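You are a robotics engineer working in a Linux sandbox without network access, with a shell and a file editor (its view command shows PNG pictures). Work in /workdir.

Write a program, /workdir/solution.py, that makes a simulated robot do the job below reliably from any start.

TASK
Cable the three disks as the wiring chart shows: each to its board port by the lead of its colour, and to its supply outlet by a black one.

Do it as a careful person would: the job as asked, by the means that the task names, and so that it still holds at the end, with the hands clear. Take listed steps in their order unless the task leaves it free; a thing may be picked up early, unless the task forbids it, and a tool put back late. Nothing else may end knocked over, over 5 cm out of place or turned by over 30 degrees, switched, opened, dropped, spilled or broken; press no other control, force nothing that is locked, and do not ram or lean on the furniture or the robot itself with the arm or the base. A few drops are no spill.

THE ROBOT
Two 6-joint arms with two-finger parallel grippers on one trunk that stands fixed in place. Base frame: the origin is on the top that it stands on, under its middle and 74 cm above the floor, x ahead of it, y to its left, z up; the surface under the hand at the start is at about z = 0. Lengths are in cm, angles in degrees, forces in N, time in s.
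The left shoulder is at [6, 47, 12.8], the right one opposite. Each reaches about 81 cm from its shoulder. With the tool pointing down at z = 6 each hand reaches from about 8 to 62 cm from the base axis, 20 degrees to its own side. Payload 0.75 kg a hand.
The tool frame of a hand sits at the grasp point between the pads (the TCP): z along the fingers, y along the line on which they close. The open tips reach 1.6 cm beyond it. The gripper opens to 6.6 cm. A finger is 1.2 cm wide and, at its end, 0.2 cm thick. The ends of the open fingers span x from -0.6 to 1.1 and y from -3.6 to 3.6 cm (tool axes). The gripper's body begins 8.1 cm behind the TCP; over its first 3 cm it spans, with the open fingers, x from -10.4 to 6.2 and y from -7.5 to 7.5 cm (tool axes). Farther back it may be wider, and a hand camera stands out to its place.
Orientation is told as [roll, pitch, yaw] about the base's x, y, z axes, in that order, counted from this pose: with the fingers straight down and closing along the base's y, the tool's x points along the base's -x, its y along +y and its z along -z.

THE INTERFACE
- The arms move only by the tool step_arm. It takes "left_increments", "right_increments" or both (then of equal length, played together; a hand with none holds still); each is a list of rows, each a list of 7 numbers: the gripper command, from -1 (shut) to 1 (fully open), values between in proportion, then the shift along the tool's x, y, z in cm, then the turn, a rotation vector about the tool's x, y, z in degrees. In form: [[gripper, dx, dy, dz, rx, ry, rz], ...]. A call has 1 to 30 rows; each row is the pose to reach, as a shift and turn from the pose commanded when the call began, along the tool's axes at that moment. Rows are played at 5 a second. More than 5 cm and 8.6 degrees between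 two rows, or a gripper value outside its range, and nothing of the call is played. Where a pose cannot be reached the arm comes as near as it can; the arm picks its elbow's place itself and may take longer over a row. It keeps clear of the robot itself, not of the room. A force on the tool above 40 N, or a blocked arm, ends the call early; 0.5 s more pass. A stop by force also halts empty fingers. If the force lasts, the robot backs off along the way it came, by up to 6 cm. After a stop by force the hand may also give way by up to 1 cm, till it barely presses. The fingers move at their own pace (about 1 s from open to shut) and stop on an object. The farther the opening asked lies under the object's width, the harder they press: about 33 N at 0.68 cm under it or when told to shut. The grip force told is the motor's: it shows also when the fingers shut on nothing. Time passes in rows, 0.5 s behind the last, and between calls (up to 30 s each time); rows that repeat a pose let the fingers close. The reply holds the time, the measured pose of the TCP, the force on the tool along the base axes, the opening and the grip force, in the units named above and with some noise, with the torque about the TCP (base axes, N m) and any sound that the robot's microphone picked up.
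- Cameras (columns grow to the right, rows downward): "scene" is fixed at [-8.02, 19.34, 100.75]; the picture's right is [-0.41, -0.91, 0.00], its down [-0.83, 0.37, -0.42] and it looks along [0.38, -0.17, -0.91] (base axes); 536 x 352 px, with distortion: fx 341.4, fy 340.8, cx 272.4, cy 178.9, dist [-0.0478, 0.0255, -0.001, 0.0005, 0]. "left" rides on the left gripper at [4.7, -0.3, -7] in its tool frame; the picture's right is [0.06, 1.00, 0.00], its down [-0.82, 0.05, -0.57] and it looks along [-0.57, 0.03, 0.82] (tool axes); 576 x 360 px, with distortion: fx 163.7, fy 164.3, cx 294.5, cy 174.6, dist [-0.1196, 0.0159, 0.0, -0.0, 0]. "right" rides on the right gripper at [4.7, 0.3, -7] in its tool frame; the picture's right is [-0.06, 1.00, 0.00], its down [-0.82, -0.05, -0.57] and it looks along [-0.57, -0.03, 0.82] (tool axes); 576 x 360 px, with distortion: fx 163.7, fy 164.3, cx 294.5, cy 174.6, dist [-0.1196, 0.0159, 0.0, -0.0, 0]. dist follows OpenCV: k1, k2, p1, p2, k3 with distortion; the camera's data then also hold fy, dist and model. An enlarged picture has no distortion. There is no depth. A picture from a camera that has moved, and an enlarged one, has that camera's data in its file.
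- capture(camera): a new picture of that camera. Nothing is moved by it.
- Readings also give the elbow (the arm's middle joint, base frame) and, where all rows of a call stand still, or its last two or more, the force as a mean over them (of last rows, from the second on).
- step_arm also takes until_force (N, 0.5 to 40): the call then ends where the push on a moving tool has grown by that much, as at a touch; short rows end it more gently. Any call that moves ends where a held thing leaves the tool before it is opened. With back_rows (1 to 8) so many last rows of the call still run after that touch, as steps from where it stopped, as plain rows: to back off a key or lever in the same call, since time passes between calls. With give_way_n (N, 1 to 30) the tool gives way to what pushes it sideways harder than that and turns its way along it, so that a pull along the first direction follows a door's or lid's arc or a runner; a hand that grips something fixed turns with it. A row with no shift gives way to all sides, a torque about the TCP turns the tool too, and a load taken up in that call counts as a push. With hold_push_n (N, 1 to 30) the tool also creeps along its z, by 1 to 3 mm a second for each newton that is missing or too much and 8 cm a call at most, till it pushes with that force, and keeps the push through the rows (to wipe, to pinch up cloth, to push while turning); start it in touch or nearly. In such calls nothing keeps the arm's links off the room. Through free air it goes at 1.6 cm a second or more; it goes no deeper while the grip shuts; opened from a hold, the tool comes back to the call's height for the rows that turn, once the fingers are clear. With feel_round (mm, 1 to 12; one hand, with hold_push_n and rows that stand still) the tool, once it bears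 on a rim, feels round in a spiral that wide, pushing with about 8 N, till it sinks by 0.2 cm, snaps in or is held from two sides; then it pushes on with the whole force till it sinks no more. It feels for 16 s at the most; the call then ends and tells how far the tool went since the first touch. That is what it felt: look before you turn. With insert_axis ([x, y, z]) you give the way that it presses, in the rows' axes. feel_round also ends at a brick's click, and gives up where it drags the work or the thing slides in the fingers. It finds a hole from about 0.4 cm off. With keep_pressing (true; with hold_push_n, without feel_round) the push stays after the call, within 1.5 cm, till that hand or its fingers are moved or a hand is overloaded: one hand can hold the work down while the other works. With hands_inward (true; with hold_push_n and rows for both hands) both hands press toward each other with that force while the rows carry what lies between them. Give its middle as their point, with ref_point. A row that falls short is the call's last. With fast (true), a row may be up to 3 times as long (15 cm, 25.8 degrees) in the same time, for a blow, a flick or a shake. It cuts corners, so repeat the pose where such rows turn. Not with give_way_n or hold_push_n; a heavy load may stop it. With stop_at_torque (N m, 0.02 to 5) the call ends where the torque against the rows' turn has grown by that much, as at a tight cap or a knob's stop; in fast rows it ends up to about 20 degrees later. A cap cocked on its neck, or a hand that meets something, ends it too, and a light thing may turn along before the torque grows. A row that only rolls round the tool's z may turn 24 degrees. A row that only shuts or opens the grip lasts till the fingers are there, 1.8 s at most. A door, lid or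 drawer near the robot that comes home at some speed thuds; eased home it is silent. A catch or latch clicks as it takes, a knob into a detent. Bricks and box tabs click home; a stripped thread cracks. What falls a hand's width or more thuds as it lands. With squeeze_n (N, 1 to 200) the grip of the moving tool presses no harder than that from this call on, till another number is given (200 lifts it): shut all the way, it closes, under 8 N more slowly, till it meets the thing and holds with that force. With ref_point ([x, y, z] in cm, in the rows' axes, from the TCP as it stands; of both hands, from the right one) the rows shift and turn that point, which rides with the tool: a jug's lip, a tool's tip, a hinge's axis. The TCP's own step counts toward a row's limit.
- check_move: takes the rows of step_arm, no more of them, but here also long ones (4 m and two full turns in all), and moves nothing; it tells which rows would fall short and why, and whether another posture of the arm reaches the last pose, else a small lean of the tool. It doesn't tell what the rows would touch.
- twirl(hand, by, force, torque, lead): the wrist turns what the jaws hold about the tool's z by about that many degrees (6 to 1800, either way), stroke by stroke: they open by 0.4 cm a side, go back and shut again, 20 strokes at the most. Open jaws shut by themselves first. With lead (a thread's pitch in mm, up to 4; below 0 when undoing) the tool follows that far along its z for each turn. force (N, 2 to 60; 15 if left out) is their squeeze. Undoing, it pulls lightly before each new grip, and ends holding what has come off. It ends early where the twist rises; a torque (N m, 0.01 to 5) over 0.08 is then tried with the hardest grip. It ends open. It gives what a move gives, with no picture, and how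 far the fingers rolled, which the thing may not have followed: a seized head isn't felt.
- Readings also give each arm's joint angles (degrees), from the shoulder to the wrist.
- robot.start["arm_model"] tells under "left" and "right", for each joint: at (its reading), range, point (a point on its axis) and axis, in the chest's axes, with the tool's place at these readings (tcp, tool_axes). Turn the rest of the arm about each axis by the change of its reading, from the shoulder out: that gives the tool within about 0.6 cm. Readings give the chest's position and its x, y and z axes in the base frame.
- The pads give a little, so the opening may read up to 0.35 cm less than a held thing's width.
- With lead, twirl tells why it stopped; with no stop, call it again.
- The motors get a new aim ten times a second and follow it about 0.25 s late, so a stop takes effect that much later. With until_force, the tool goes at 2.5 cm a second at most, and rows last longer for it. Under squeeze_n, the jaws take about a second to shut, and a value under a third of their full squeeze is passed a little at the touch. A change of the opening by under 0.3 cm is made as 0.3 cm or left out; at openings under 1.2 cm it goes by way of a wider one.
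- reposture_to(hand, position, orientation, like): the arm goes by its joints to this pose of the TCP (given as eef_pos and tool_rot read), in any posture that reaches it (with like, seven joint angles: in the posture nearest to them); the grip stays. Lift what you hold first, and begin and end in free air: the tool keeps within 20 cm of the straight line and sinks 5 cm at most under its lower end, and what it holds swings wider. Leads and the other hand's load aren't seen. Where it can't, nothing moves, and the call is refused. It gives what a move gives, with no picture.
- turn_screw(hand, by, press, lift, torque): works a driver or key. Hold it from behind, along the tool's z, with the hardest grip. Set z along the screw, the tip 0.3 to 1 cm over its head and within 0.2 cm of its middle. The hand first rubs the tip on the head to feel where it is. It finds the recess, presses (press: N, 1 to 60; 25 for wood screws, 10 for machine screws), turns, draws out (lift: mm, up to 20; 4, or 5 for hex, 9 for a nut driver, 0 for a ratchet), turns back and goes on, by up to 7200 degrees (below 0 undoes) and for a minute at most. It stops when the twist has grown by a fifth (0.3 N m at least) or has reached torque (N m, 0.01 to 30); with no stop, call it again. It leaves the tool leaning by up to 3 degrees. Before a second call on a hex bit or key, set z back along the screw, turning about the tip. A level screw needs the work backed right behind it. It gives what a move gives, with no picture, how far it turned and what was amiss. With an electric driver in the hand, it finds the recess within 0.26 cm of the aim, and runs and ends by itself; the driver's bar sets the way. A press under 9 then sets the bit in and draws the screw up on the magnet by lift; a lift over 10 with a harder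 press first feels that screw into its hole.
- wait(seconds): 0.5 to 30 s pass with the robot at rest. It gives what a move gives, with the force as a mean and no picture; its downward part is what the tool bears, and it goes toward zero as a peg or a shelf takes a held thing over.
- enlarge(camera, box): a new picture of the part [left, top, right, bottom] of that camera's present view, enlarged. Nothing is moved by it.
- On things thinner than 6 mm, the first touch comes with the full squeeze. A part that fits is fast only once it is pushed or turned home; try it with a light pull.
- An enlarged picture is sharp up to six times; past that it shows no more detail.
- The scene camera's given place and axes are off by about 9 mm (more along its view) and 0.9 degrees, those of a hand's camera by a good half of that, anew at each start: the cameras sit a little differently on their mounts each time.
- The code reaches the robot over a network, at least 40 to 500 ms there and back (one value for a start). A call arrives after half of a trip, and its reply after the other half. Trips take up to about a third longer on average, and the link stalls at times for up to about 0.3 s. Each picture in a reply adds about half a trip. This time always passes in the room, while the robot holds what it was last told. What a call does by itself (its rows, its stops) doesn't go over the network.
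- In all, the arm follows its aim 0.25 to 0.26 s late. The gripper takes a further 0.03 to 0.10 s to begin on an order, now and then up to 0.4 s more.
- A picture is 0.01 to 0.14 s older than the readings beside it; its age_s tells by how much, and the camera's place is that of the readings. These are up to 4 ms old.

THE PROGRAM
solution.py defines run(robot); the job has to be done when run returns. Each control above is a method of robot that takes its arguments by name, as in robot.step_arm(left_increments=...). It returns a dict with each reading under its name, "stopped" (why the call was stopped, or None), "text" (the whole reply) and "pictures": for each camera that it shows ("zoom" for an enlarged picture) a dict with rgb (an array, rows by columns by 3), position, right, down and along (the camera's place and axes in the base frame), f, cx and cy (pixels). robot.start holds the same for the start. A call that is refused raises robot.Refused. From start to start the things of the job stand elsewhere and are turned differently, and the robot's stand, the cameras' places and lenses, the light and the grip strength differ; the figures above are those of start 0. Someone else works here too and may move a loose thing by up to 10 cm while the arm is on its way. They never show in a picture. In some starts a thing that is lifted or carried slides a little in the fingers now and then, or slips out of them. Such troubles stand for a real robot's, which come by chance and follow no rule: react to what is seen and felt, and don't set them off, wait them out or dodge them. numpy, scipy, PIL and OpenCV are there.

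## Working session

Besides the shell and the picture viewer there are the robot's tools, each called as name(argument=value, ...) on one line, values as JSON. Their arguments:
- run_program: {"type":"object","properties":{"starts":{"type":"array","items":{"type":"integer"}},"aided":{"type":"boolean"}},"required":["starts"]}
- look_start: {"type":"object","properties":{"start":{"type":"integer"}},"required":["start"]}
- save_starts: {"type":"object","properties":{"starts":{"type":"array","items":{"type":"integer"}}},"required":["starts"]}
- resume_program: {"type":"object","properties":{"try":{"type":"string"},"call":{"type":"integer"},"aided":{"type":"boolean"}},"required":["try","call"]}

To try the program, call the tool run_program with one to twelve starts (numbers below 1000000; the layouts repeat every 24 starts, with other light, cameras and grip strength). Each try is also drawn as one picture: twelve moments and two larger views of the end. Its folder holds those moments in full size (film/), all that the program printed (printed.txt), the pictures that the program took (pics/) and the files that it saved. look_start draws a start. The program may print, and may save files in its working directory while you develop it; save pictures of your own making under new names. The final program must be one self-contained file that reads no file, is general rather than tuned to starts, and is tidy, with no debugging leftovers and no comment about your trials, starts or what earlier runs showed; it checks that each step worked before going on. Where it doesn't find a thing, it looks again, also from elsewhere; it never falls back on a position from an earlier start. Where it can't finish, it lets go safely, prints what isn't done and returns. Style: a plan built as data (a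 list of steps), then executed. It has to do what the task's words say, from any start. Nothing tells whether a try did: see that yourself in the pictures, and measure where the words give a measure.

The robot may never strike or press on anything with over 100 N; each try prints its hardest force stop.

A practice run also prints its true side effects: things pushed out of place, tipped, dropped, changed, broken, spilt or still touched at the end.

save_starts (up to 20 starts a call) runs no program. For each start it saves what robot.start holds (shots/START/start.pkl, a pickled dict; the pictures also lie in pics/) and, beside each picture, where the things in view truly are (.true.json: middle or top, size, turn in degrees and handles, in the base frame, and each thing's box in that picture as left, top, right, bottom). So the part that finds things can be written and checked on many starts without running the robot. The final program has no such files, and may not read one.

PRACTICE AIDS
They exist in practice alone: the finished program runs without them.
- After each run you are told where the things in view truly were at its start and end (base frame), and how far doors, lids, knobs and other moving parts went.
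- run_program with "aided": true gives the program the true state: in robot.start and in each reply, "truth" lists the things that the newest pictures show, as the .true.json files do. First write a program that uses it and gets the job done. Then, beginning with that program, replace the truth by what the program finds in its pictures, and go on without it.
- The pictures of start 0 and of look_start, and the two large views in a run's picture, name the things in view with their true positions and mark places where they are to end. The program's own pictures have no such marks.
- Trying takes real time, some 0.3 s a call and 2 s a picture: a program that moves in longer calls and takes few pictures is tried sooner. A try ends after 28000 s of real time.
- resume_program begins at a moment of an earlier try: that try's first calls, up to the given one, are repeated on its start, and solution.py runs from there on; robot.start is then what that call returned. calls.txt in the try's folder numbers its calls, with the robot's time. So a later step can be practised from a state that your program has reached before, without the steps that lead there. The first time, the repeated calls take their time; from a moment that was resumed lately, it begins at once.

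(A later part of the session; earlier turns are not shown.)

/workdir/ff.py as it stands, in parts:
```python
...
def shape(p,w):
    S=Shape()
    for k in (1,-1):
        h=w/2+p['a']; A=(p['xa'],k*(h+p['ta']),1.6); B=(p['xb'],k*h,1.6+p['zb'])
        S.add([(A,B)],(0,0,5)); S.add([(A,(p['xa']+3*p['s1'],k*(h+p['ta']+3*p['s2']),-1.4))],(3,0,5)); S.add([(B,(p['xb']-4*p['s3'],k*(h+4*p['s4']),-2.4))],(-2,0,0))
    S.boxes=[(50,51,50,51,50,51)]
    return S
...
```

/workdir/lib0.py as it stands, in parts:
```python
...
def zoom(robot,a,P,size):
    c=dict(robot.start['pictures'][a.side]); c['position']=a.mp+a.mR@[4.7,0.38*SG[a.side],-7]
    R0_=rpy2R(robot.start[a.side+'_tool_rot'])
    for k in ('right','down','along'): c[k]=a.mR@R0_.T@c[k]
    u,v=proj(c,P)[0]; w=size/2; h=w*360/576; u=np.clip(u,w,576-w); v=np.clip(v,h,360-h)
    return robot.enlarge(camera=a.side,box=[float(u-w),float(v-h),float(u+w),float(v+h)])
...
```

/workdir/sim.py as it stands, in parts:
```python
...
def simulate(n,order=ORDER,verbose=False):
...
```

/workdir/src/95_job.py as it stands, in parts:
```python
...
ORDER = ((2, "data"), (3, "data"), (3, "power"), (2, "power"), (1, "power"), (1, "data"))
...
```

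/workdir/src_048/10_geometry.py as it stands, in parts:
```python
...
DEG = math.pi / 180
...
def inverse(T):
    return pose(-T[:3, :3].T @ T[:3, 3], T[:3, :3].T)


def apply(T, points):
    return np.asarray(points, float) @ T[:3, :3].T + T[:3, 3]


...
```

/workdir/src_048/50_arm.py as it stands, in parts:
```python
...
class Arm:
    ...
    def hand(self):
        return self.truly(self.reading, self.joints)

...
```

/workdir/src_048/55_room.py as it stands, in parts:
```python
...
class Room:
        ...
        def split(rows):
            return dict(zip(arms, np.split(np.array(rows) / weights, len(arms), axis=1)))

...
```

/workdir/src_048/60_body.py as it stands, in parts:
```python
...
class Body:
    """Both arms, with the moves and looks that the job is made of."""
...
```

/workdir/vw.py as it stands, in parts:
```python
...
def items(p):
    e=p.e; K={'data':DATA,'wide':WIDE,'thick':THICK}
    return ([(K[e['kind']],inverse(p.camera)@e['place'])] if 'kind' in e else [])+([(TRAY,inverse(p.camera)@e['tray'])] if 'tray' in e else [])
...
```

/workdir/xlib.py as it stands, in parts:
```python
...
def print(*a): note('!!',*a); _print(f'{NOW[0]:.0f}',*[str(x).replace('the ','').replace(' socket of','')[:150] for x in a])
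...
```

```bash
cd /workdir; cut -c1-230 runs/048_start619/printed.txt | head -14; ls runs/048_start603 runs/048_start603/film; ls runs/048_start603/pics | wc -l; head -5 runs/048_start603/calls.txt | cut -c1-250; grep -n -i -E "snap|pop|thud" runs/048_start603/calls.txt | cut -c1-200 | head -30
```

```text
the red lead from the data socket of disk 1 to board port 1: the tray has been moved
the red lead from the data socket of disk 1 to board port 1: the tray has been moved
the red lead from the data socket of disk 1 to board port 1: the tray has been moved
the red lead from the data socket of disk 1 to board port 1: the tray has been moved
The plug has come out of the data socket of disk 1.
the red lead from the data socket of disk 1 to board port 1: stopped in row 9 (left hand): the force on the tool passed its limit at 40 N (the readings are from after the stop); the commanded pose is now the measured one
the red lead from the data socket of disk 1 to board port 1: stopped in row 9 (right hand): the force on the tool passed its limit at 40 N (the readings are from after the stop); the commanded pose is now the measured one
get_in_step: reposture_to was refused: it found no way there; nothing moved
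get_in_step: reposture_to was refused: it found no way there; nothing moved
get_in_step: reposture_to was refused: it found no way there; nothing moved
get_in_step: reposture_to was refused: it found no way there; nothing moved
the red lead from the data socket of disk 1 to board port 1: stopped in row 5 (left hand): the force on the tool passed its limit at 40 N (the readings are from after the stop); the commanded pose is now the measured one
the red lead from the data socket of disk 1 to board port 1: the right arm can't reach the data socket of disk 1
get_in_step: reposture_to was refused: it found no way there; nothing moved
runs/048_start603:
calls.txt
film
film.png
pics
printed.txt
solution.py

runs/048_start603/film:
00_0s.png
01_55s.png
02_153s.png
03_255s.png
04_389s.png
05_603s.png
06_930s.png
07_1145s.png
08_1418s.png
09_1751s.png
10_2401s.png
11_2713s.png
494
1 1.2 s reposture_to
2 2.4 s reposture_to
3 6.6 s step_arm
4 10.9 s step_arm
5 11.3 s enlarge
```

View /workdir/runs/048_start603/film.png

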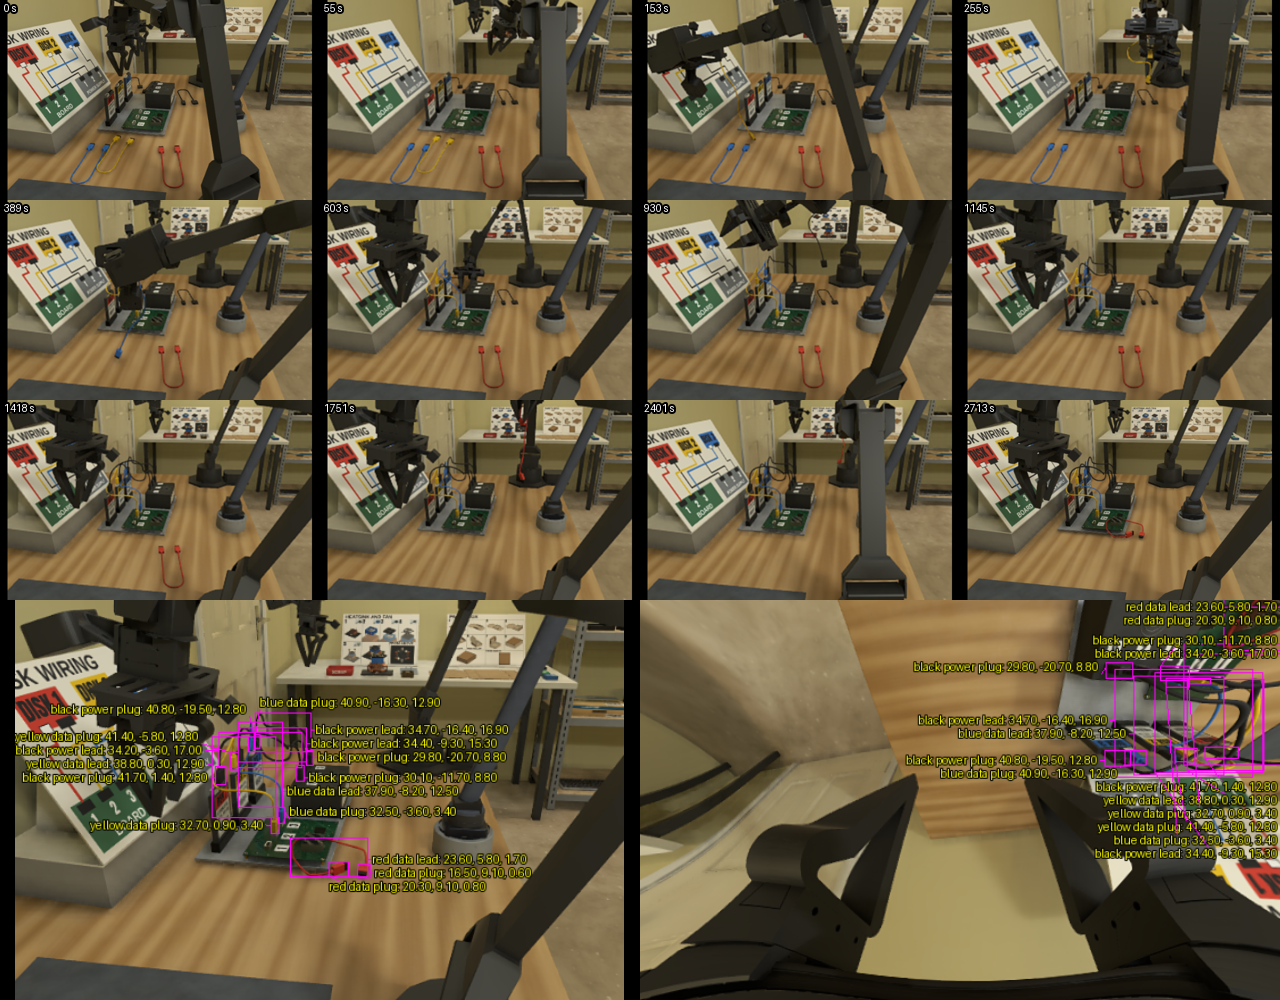

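View /workdir/runs/048_start619/film.png

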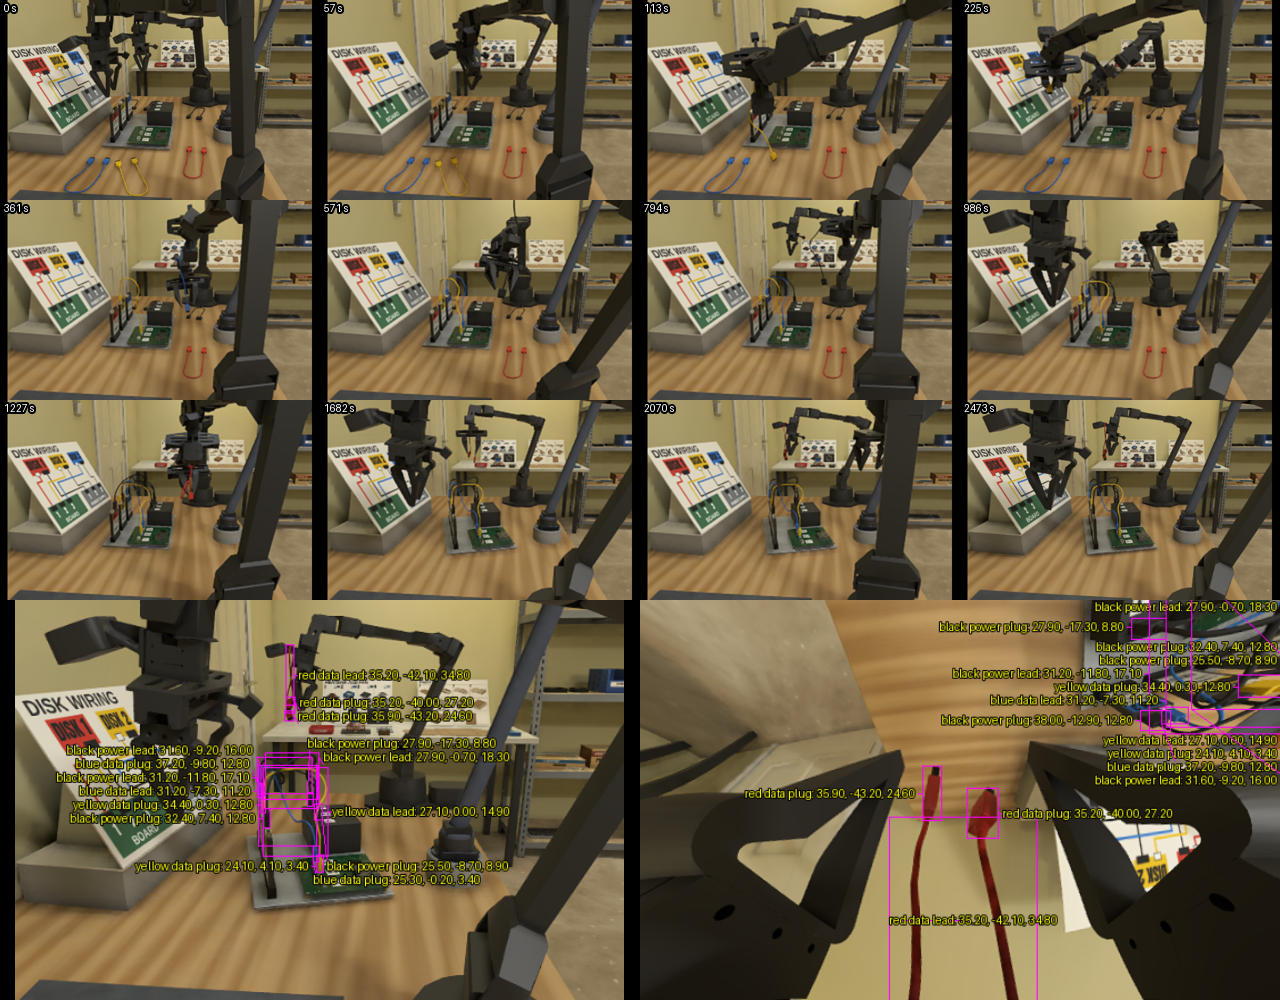

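```bash
cd /workdir; ls runs/048_start603/pics | sed -n '1,6p;300,306p'; cat runs/048_start603/pics/$(ls runs/048_start603/pics | grep json | sed -n 150p) | head -c 700; cat > pq.py <<'EOF'
import sys,glob,cv2,json,numpy as np
run,t0,t1=sys.argv[1],float(sys.argv[2]),float(sys.argv[3])
calls=[l.split() for l in open(f'runs/{run}/calls.txt') if 'enlarge' in l]
pics=sorted(f for f in glob.glob(f'runs/{run}/pics/*.png')+glob.glob(f'runs/{run}/pics/*.jpg') if 'zoom' in f)
print(len(calls),len(pics))
W,H=300,230; ims=[]
for c,f in zip(calls,pics):
    if t0<=float(c[1])<=t1:
        im=cv2.imread(f); k=min(W/im.shape[1],H/im.shape[0]); im=cv2.resize(((im/255.)**0.7*255).astype(np.uint8),None,fx=k,fy=k,interpolation=cv2.INTER_AREA)[:H,:W]
        o=np.zeros((H,W,3),np.uint8); o[:im.shape[0],:im.shape[1]]=im; j=json.load(open(f[:-4]+'.json'))
        cv2.putText(o,f"{f.split('/')[-1][:3]} c{c[0]} t{float(c[1]):.0f} {np.round(j['position']).astype(int)}",(2,14),0,0.45,(0,255,255),1); ims.append(o)
ims+=[np.zeros((H,W,3),np.uint8)]*(-len(ims)%5)
cv2.imwrite(sys.argv[4] if len(sys.argv)>4 else 'v/a.png',np.vstack([np.hstack(ims[i:i+5]) for i in range(0,len(ims),5)]))
EOF
python3 pq.py 048_start619 1215 1500 v/a.png; python3 pq.py 048_start603 1560 2000 v/b.png
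```

```text
000_left.json
000_left.png
000_right.json
000_right.png
000_scene.json
000_scene.png
605_zoom.png
607_zoom.json
607_zoom.png
609_zoom.json
609_zoom.png
613_zoom.json
613_zoom.png
{"position": [31.93, 23.01, 36.52], "right": [-0.995, -0.0762, 0.0644], "down": [-0.0491, 0.9363, 0.3477], "along": [-0.0868, 0.3429, -0.9353], "f": 345.5, "cx": 285.6, "cy": 393.7, "age_s": 0.103}294 294
244 244
```

View /workdir/v/a.png

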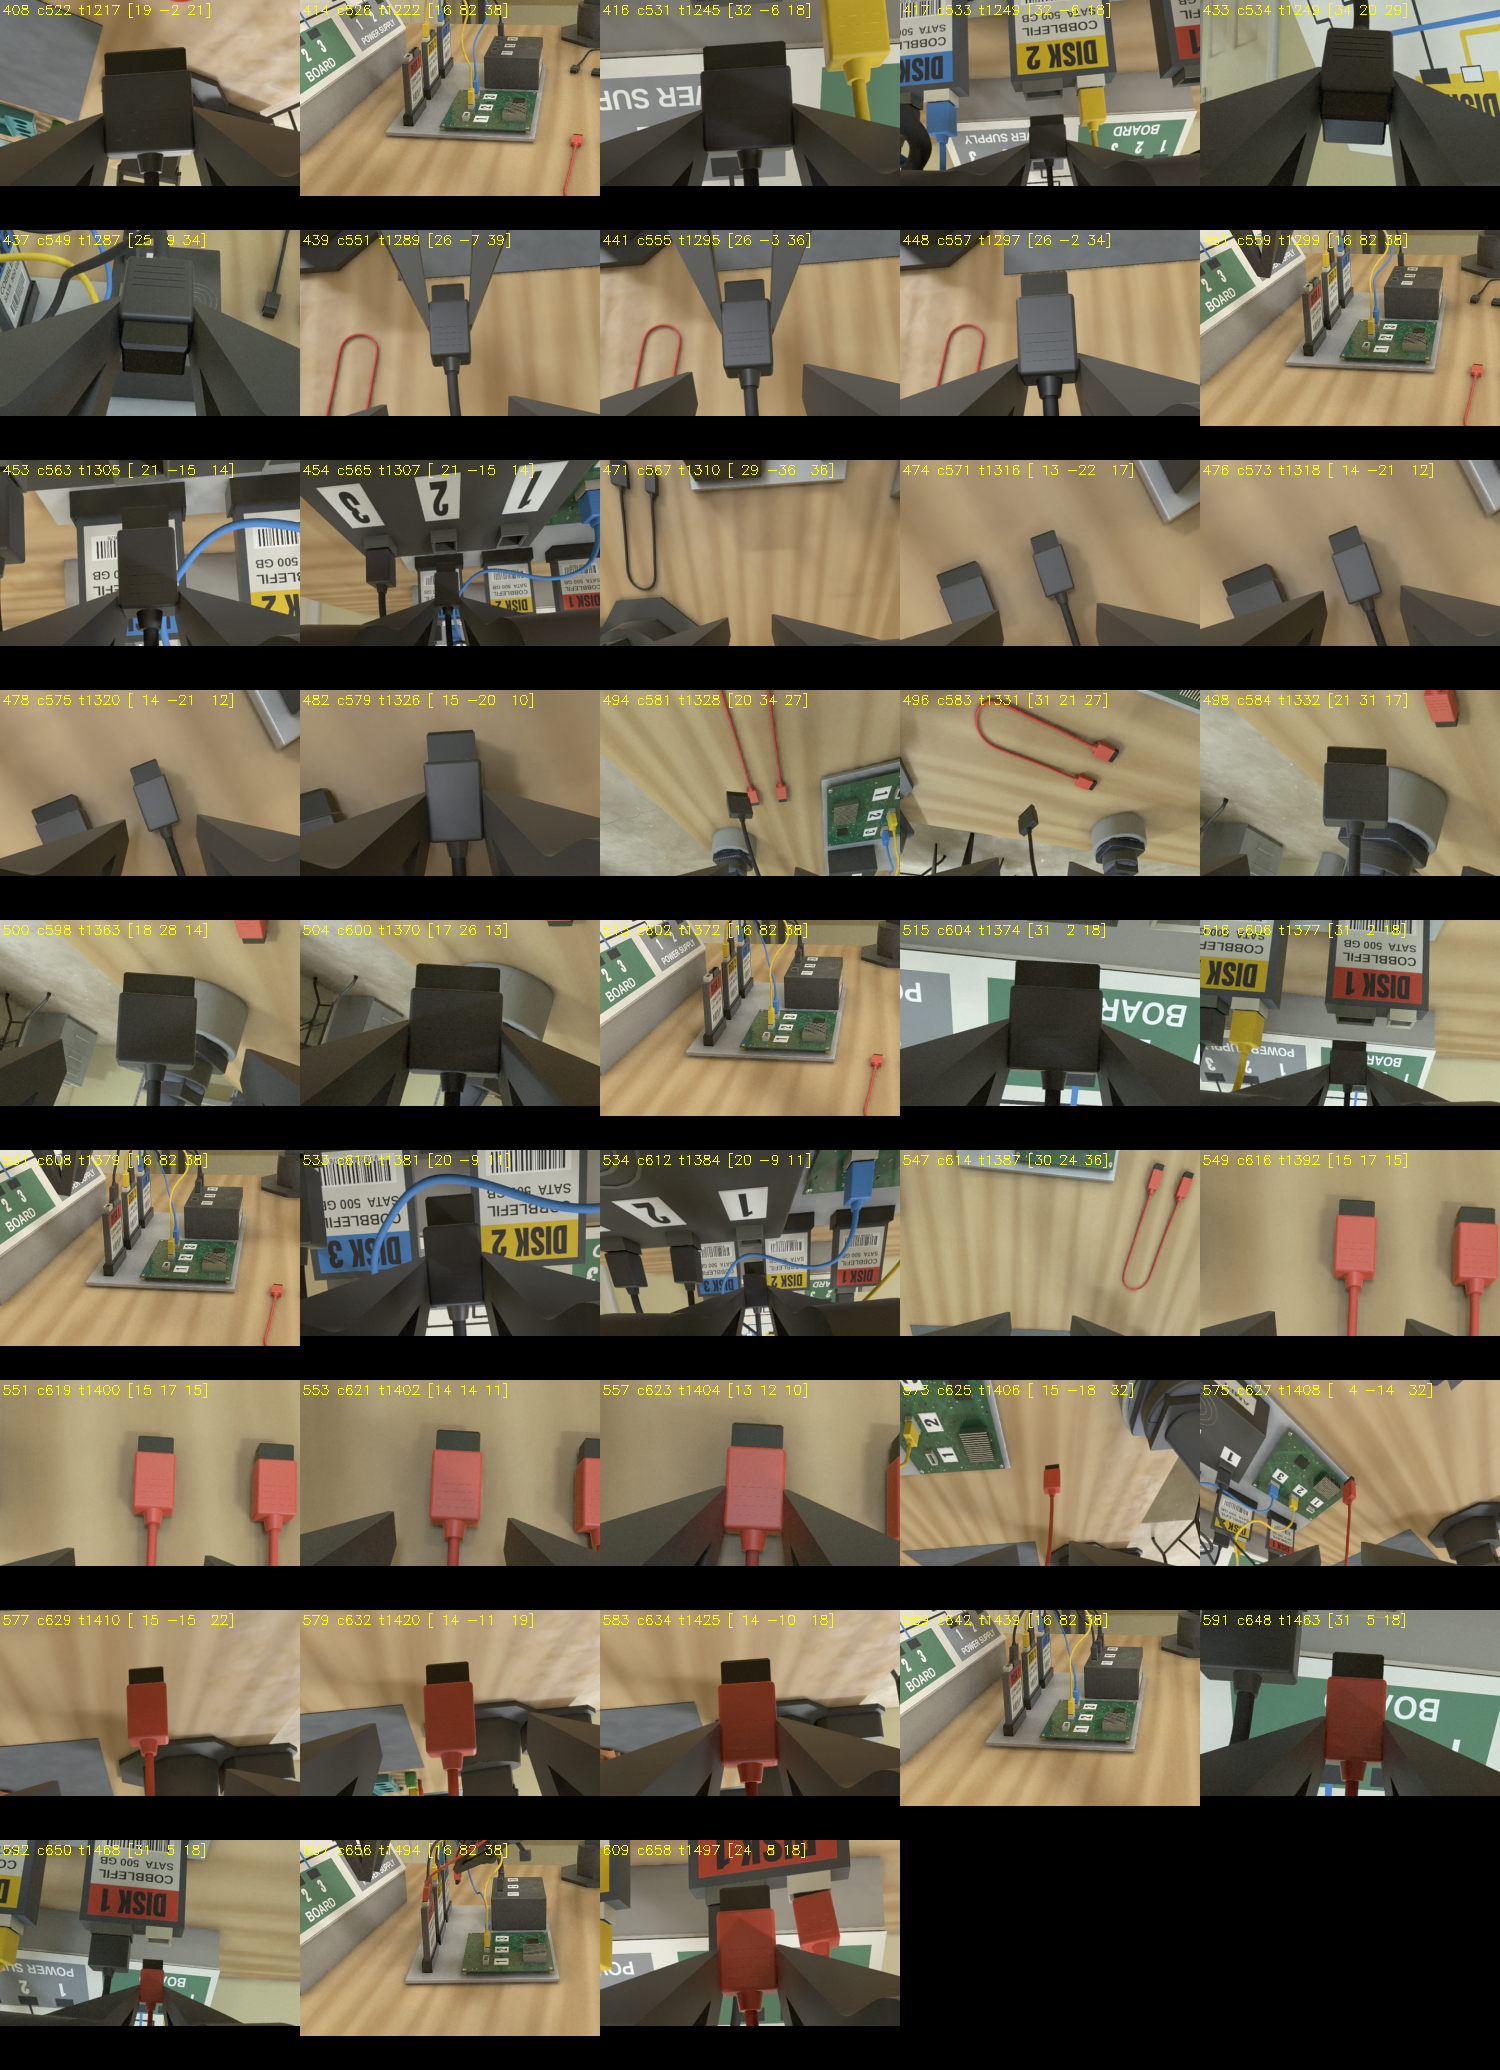

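View /workdir/v/b.png

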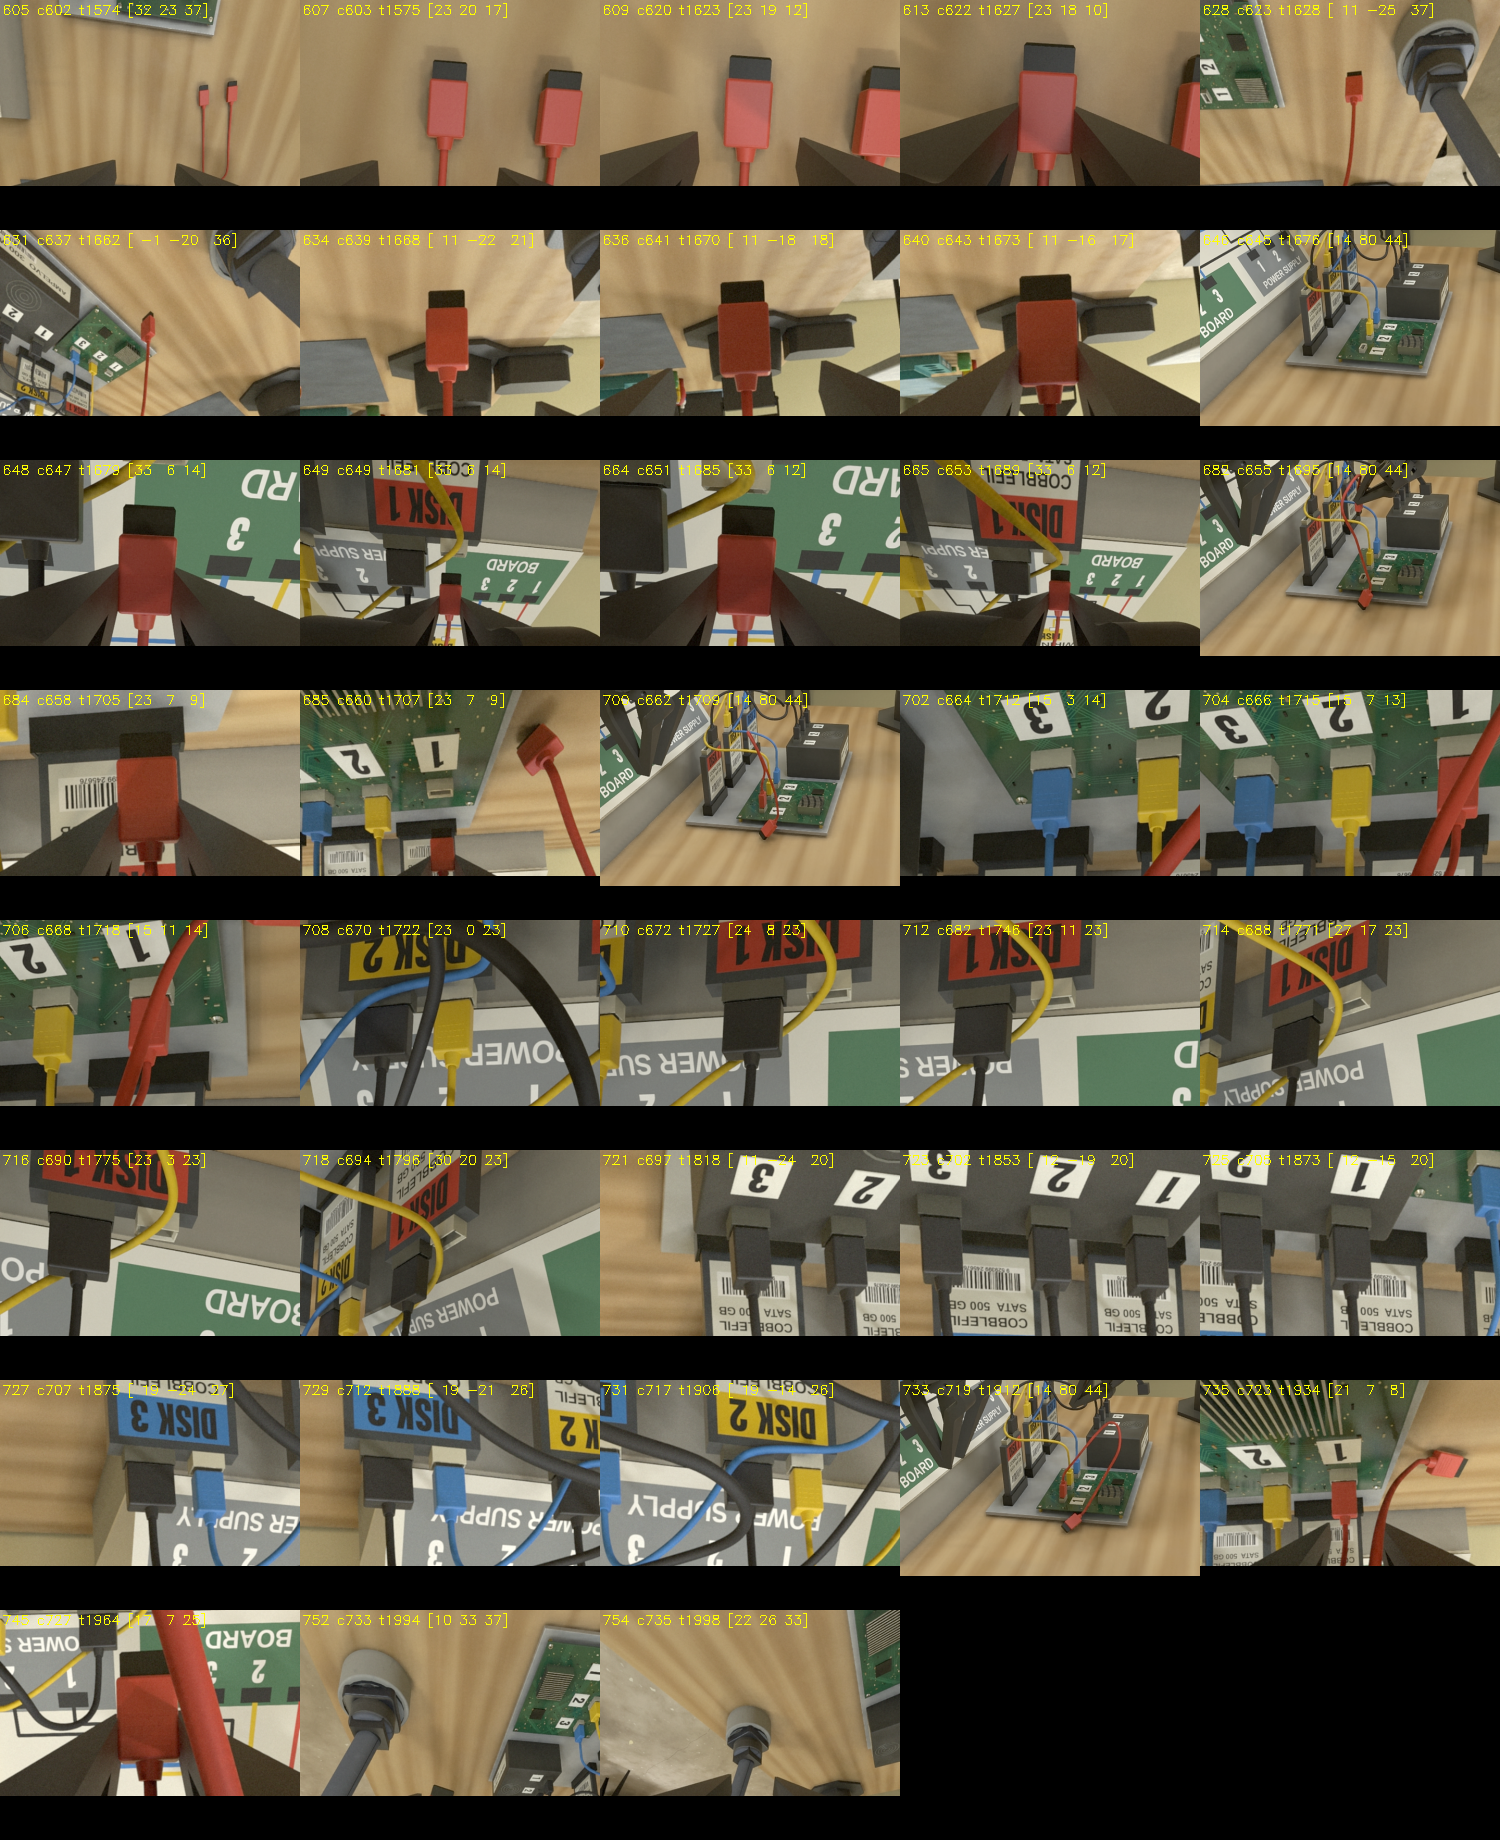

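```bash
cd /workdir; sed -i "s/^pics=sorted(f for f in \(.*\) if 'zoom' in f)/pics=sorted((f for f in \1 if 'zoom' in f),key=lambda f:int(f.split('\/')[-1].split('_')[0]))/; s/^W,H=300,230/W,H=eval(sys.argv[5]) if len(sys.argv)>5 else (300,200); N=1500\/\/W/; s/%5)/%N)/; s/i+5/i+N/; s/len(ims),5)/len(ims),N)/" pq.py; python3 - <<'EOF'
import glob
for run,a,b in (('048_start619',583,640),('048_start603',640,702)):
    calls=[l.split() for l in open(f'/workdir/runs/{run}/calls.txt')]
    pics=sorted(int(f.split('/')[-1].split('_')[0]) for f in glob.glob(f'/workdir/runs/{run}/pics/*zoom.png'))
    en=[c for c in calls if c[3]=='enlarge']; m={c[0]:p for c,p in zip(en,pics)}
    lo=[int(c) for c,p in m.items() if p>=a][0]; hi=[int(c) for c,p in m.items() if p<=b][-1]
    print(run,' '.join(f"{c[0]}:{c[1]}{c[3][0]}{'['+str(m[c[0]])+']' if c[0] in m else ''}" for c in calls[lo-1:hi]))
EOF
export OMP_NUM_THREADS=1; cat > t82.py <<'EOF'
from sim import *
_p=Body.play
def play2(self,paths,hold=0,strain=None):
    _p(self,paths,hold,strain)
    st=[f.name for f in traceback.extract_stack()]
    if self.room.lead and self.room.lead.colour=='red' and 'plug_in' in st and 'insert' not in st:
        print(st[st.index('plug_in')+1],len(next(iter(paths.values()))),[(a.side[0],(a.aim/DEG).round(),apply(inverse(self.room.tray),a.hand[:3,3]).round(),(a.hand[:3,2]@self.room.tray[:3,:3]).round(2)) for a in paths])
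Body.play=play2
for n in eval(sys.argv[1]): simulate(n,ORDER,True)
EOF
(timeout 100 python3 t82.py "(3,)" v > s1.txt 2>&1 &  timeout 100 python3 t82.py "(19,)" v > s2.txt 2>&1; wait); cat s1.txt s2.txt | sed 's/array//g; s/  */ /g'
```

```text
048_start619 526:1221.8e[583] 527:1227.4s 528:1232.7s 529:1237.8s 530:1244.4s 531:1244.6e[589] 532:1248.5s 533:1248.7e[591] 534:1249.2e[592] 535:1251.9s 536:1254.0s 537:1256.1s 538:1258.2s 539:1259.5s 540:1261.0s 541:1262.5s 542:1264.0s 543:1265.7s 544:1267.4s 545:1270.5s 546:1274.8s 547:1281.4s 548:1286.6s 549:1286.7e[607] 550:1288.8w 551:1289.0e[609] 552:1290.8s 553:1293.1s 554:1294.8s 555:1295.0e[614] 556:1296.8s 557:1297.0e[616] 558:1299.1w 559:1299.3e[618] 560:1301.1s 561:1303.4s 562:1305.1s 563:1305.3e[622] 564:1307.1s 565:1307.3e[624] 566:1309.5w 567:1309.7e[626] 568:1311.4s 569:1313.8s 570:1315.5s 571:1315.7e[630] 572:1317.3s 573:1317.5e[632] 574:1319.6w 575:1319.8e[634] 576:1321.6s 577:1323.9s 578:1325.6s 579:1325.8e[638] 580:1327.3s 581:1327.5e[640]
048_start603 579:1517.1e[640] 580:1521.3s 581:1527.0s 582:1532.4s 583:1535.2s 584:1541.5s 585:1541.9e[646] 586:1546.2s 587:1546.6e[648] 588:1547.4e[649] 589:1550.4s 590:1552.7s 591:1555.0s 592:1557.3s 593:1558.8s 594:1560.6s 595:1563.5s 596:1565.4s 597:1567.1s 598:1568.9s 599:1570.8s 600:1572.6s 601:1574.1s 602:1574.5e[664] 603:1575.3e[665] 604:1578.3s 605:1580.6s 606:1582.2s 607:1583.9s 608:1586.8s 609:1588.7s 610:1590.6s 611:1592.4s 612:1594.1s 613:1595.9s 614:1597.8s 615:1599.3s 616:1602.6s 617:1608.0s 618:1616.1s 619:1622.2s 620:1622.7e[682] 621:1626.7s 622:1627.2e[684] 623:1627.9e[685] 624:1631.1s 625:1633.4s 626:1635.8s 627:1638.1s 628:1639.7s 629:1641.4s 630:1643.1s 631:1644.9s 632:1646.6s 633:1648.5s 634:1650.2s 635:1652.9s 636:1661.0s 637:1661.5e[700] 638:1667.6s 639:1668.0e[702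]
turn_over 12 [('l', ([ 82., -4., 99., 10., 36., 167.]), ([-22., 4., 28.]), ([ 0.04, -0.76, -0.64]))]
turn_over 44 [('l', ([ 82., -4., 97., 10., 37., -13.]), ([-22., 4., 28.]), ([ 0.04, -0.76, -0.64]))]
carry_between 6 [('l', ([ 77., -4., 96., -10., 44., 13.]), ([-14., 8., 28.]), ([ 0.31, -0.64, -0.7 ])), ('r', ([ 53., -13., 130., -104., -37., 85.]), ([-12., -3., 20.]), ([-0.13, 0.86, -0.49]))]
carry_between 30 [('l', ([ 69., 18., 81., -70., 64., 90.]), ([ 8., 12., 27.]), ([ 0.93, 0. , -0.37])), ('r', ([ 30., 12., 87., -108., -59., 91.]), ([10., 0., 29.]), ([-0.05, 0.94, -0.34]))]
withdraw 11 [('l', ([ 74., 15., 86., -70., 68., 93.]), ([ 4., 12., 27.]), ([ 0.93, 0. , -0.37]))]
rest 20 [('l', ([ 12., -22., 105., 0., 88., 12.]), ([-2., 49., 27.]), ([ 0.15, -0.02, -0.99]))]
travel 39 [('r', ([ 79., 41., 50., -50., 83., 85.]), ([-1., 13., 18.]), ([ 0.77, -0. , -0.64]))]
withdraw 8 [('r', ([ 85., 41., 59., -51., 82., 96.]), ([-7., 13., 13.]), ([ 0.77, 0. , -0.64]))]
rest 29 [('r', ([ 12., -22., 105., 0., 88., 12.]), ([ 2., -34., 27.]), ([ 0.15, 0.04, -0.99]))]
3 [32.22 -7.33] 22s rows 3503 singular 37
 yel2: pick-l1 take-r0 plug-r0 plug-l1
 blu3: pick-l1 take-r0 plug-r0 plug-l1
 bla3: pick-r1 hand-l1 take-r0 plug-r0 hand-r1 plug-r1
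 bla2: pick-r1 hand-l1 take-r0 plug-r0 hand-r1 plug-r1
 bla1: pick-r0 hand-l0 take-r1 plug-l0 plug-r1
 red1: pick-l0 take-r1 plug-l0 plug-r1
turn_over 12 [('l', ([ 84., 4., 87., 7., 40., 171.]), ([-22., -1., 29.]), ([ 0.01, -0.77, -0.64]))]
turn_over 44 [('l', ([84., 4., 85., 7., 41., -9.]), ([-22., -1., 29.]), ([ 0.01, -0.77, -0.64]))]
carry_between 6 [('l', ([78., 1., 85., -7., 49., 11.]), ([-14., 3., 31.]), ([ 0.25, -0.68, -0.69])), ('r', ([ 47., -23., 136., -108., -43., 87.]), ([-12., -8., 21.]), ([-0.08, 0.88, -0.48]))]
carry_between 19 [('l', ([ 66., 17., 72., -47., 72., 72.]), ([ 8., 12., 27.]), ([ 0.77, -0. , -0.64])), ('r', ([ 27., 16., 87., -106., -60., 86.]), ([13., -3., 26.]), ([-0.02, 0.94, -0.34]))]
withdraw 11 [('l', ([ 69., 14., 74., -47., 75., 74.]), ([ 5., 12., 28.]), ([ 0.77, -0. , -0.64]))]
rest 17 [('l', ([ 12., -22., 105., 0., 88., 12.]), ([-0., 47., 27.]), ([ 0.15, -0.03, -0.99]))]
travel 39 [('r', ([ 80., 44., 44., -50., 84., 83.]), ([-1., 13., 18.]), ([ 0.77, -0. , -0.64]))]
withdraw 8 [('r', ([ 86., 43., 55., -50., 83., 94.]), ([-7., 13., 13.]), ([ 0.77, 0. , -0.64]))]
rest 28 [('r', ([ 12., -22., 105., 0., 88., 12.]), ([ 1., -36., 27.]), ([ 0.15, 0.04, -0.99]))]
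19 [31.63 -5.72] 24s rows 3443 singular 34
 yel2: pick-l1 take-r0 plug-r0 plug-l1
 blu3: pick-l1 take-r0 plug-r0 plug-l1
 bla3: pick-r1 hand-l1 take-r0 plug-r0 hand-r1 plug-r1
 bla2: pick-r1 hand-l1 take-r0 plug-r0 hand-r1 plug-r1
 bla1: pick-r1 take-l0 plug-l0 plug-r1
 red1: pick-l0 take-r1 plug-l0 plug-r1
```

```bash
cd /workdir; python3 - <<'EOF'
import cv2,numpy as np
ims=[]
for run,ids in (('048_start619',(589,607,614,622,630,638,640,641)),('048_start603',(682,))):
    for i in ids:
        im=cv2.imread(f'/workdir/runs/{run}/pics/{i}_zoom.png'); k=min(500/im.shape[1],330/im.shape[0]); im=cv2.resize(((im/255.)**0.65*255).astype(np.uint8),None,fx=k,fy=k,interpolation=cv2.INTER_AREA)[:330,:500]
        o=np.zeros((330,500,3),np.uint8); o[:im.shape[0],:im.shape[1]]=im; cv2.putText(o,str(i),(2,320),0,0.6,(0,255,255),1); ims.append(o)
cv2.imwrite('/workdir/v/a.png',np.vstack([np.hstack(ims[i:i+3]) for i in range(0,9,3)]))
ims=[]
for run,ids in (('048_start619',(589,607,614,630)),):
    for i in ids:
        im=cv2.imread(f'/workdir/runs/{run}/pics/{i}_zoom.png'); h,w=im.shape[:2]; im=im[:h*5//10,w*3//10:w*8//10]; ims.append(cv2.resize(((im/255.)**0.55*255).astype(np.uint8),(700,460),interpolation=cv2.INTER_CUBIC))
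cv2.imwrite('/workdir/v/b.png',np.vstack([np.hstack(ims[i:i+2]) for i in (0,2)]))
EOF
```

```text
[ WARN:0@0.072] global loadsave.cpp:275 findDecoder imread_('/workdir/runs/048_start619/pics/641_zoom.png'): can't open/read file: check file path/integrity
Traceback (most recent call last):
  File "<stdin>", line 5, in <module>
AttributeError: 'NoneType' object has no attribute 'shape'
```

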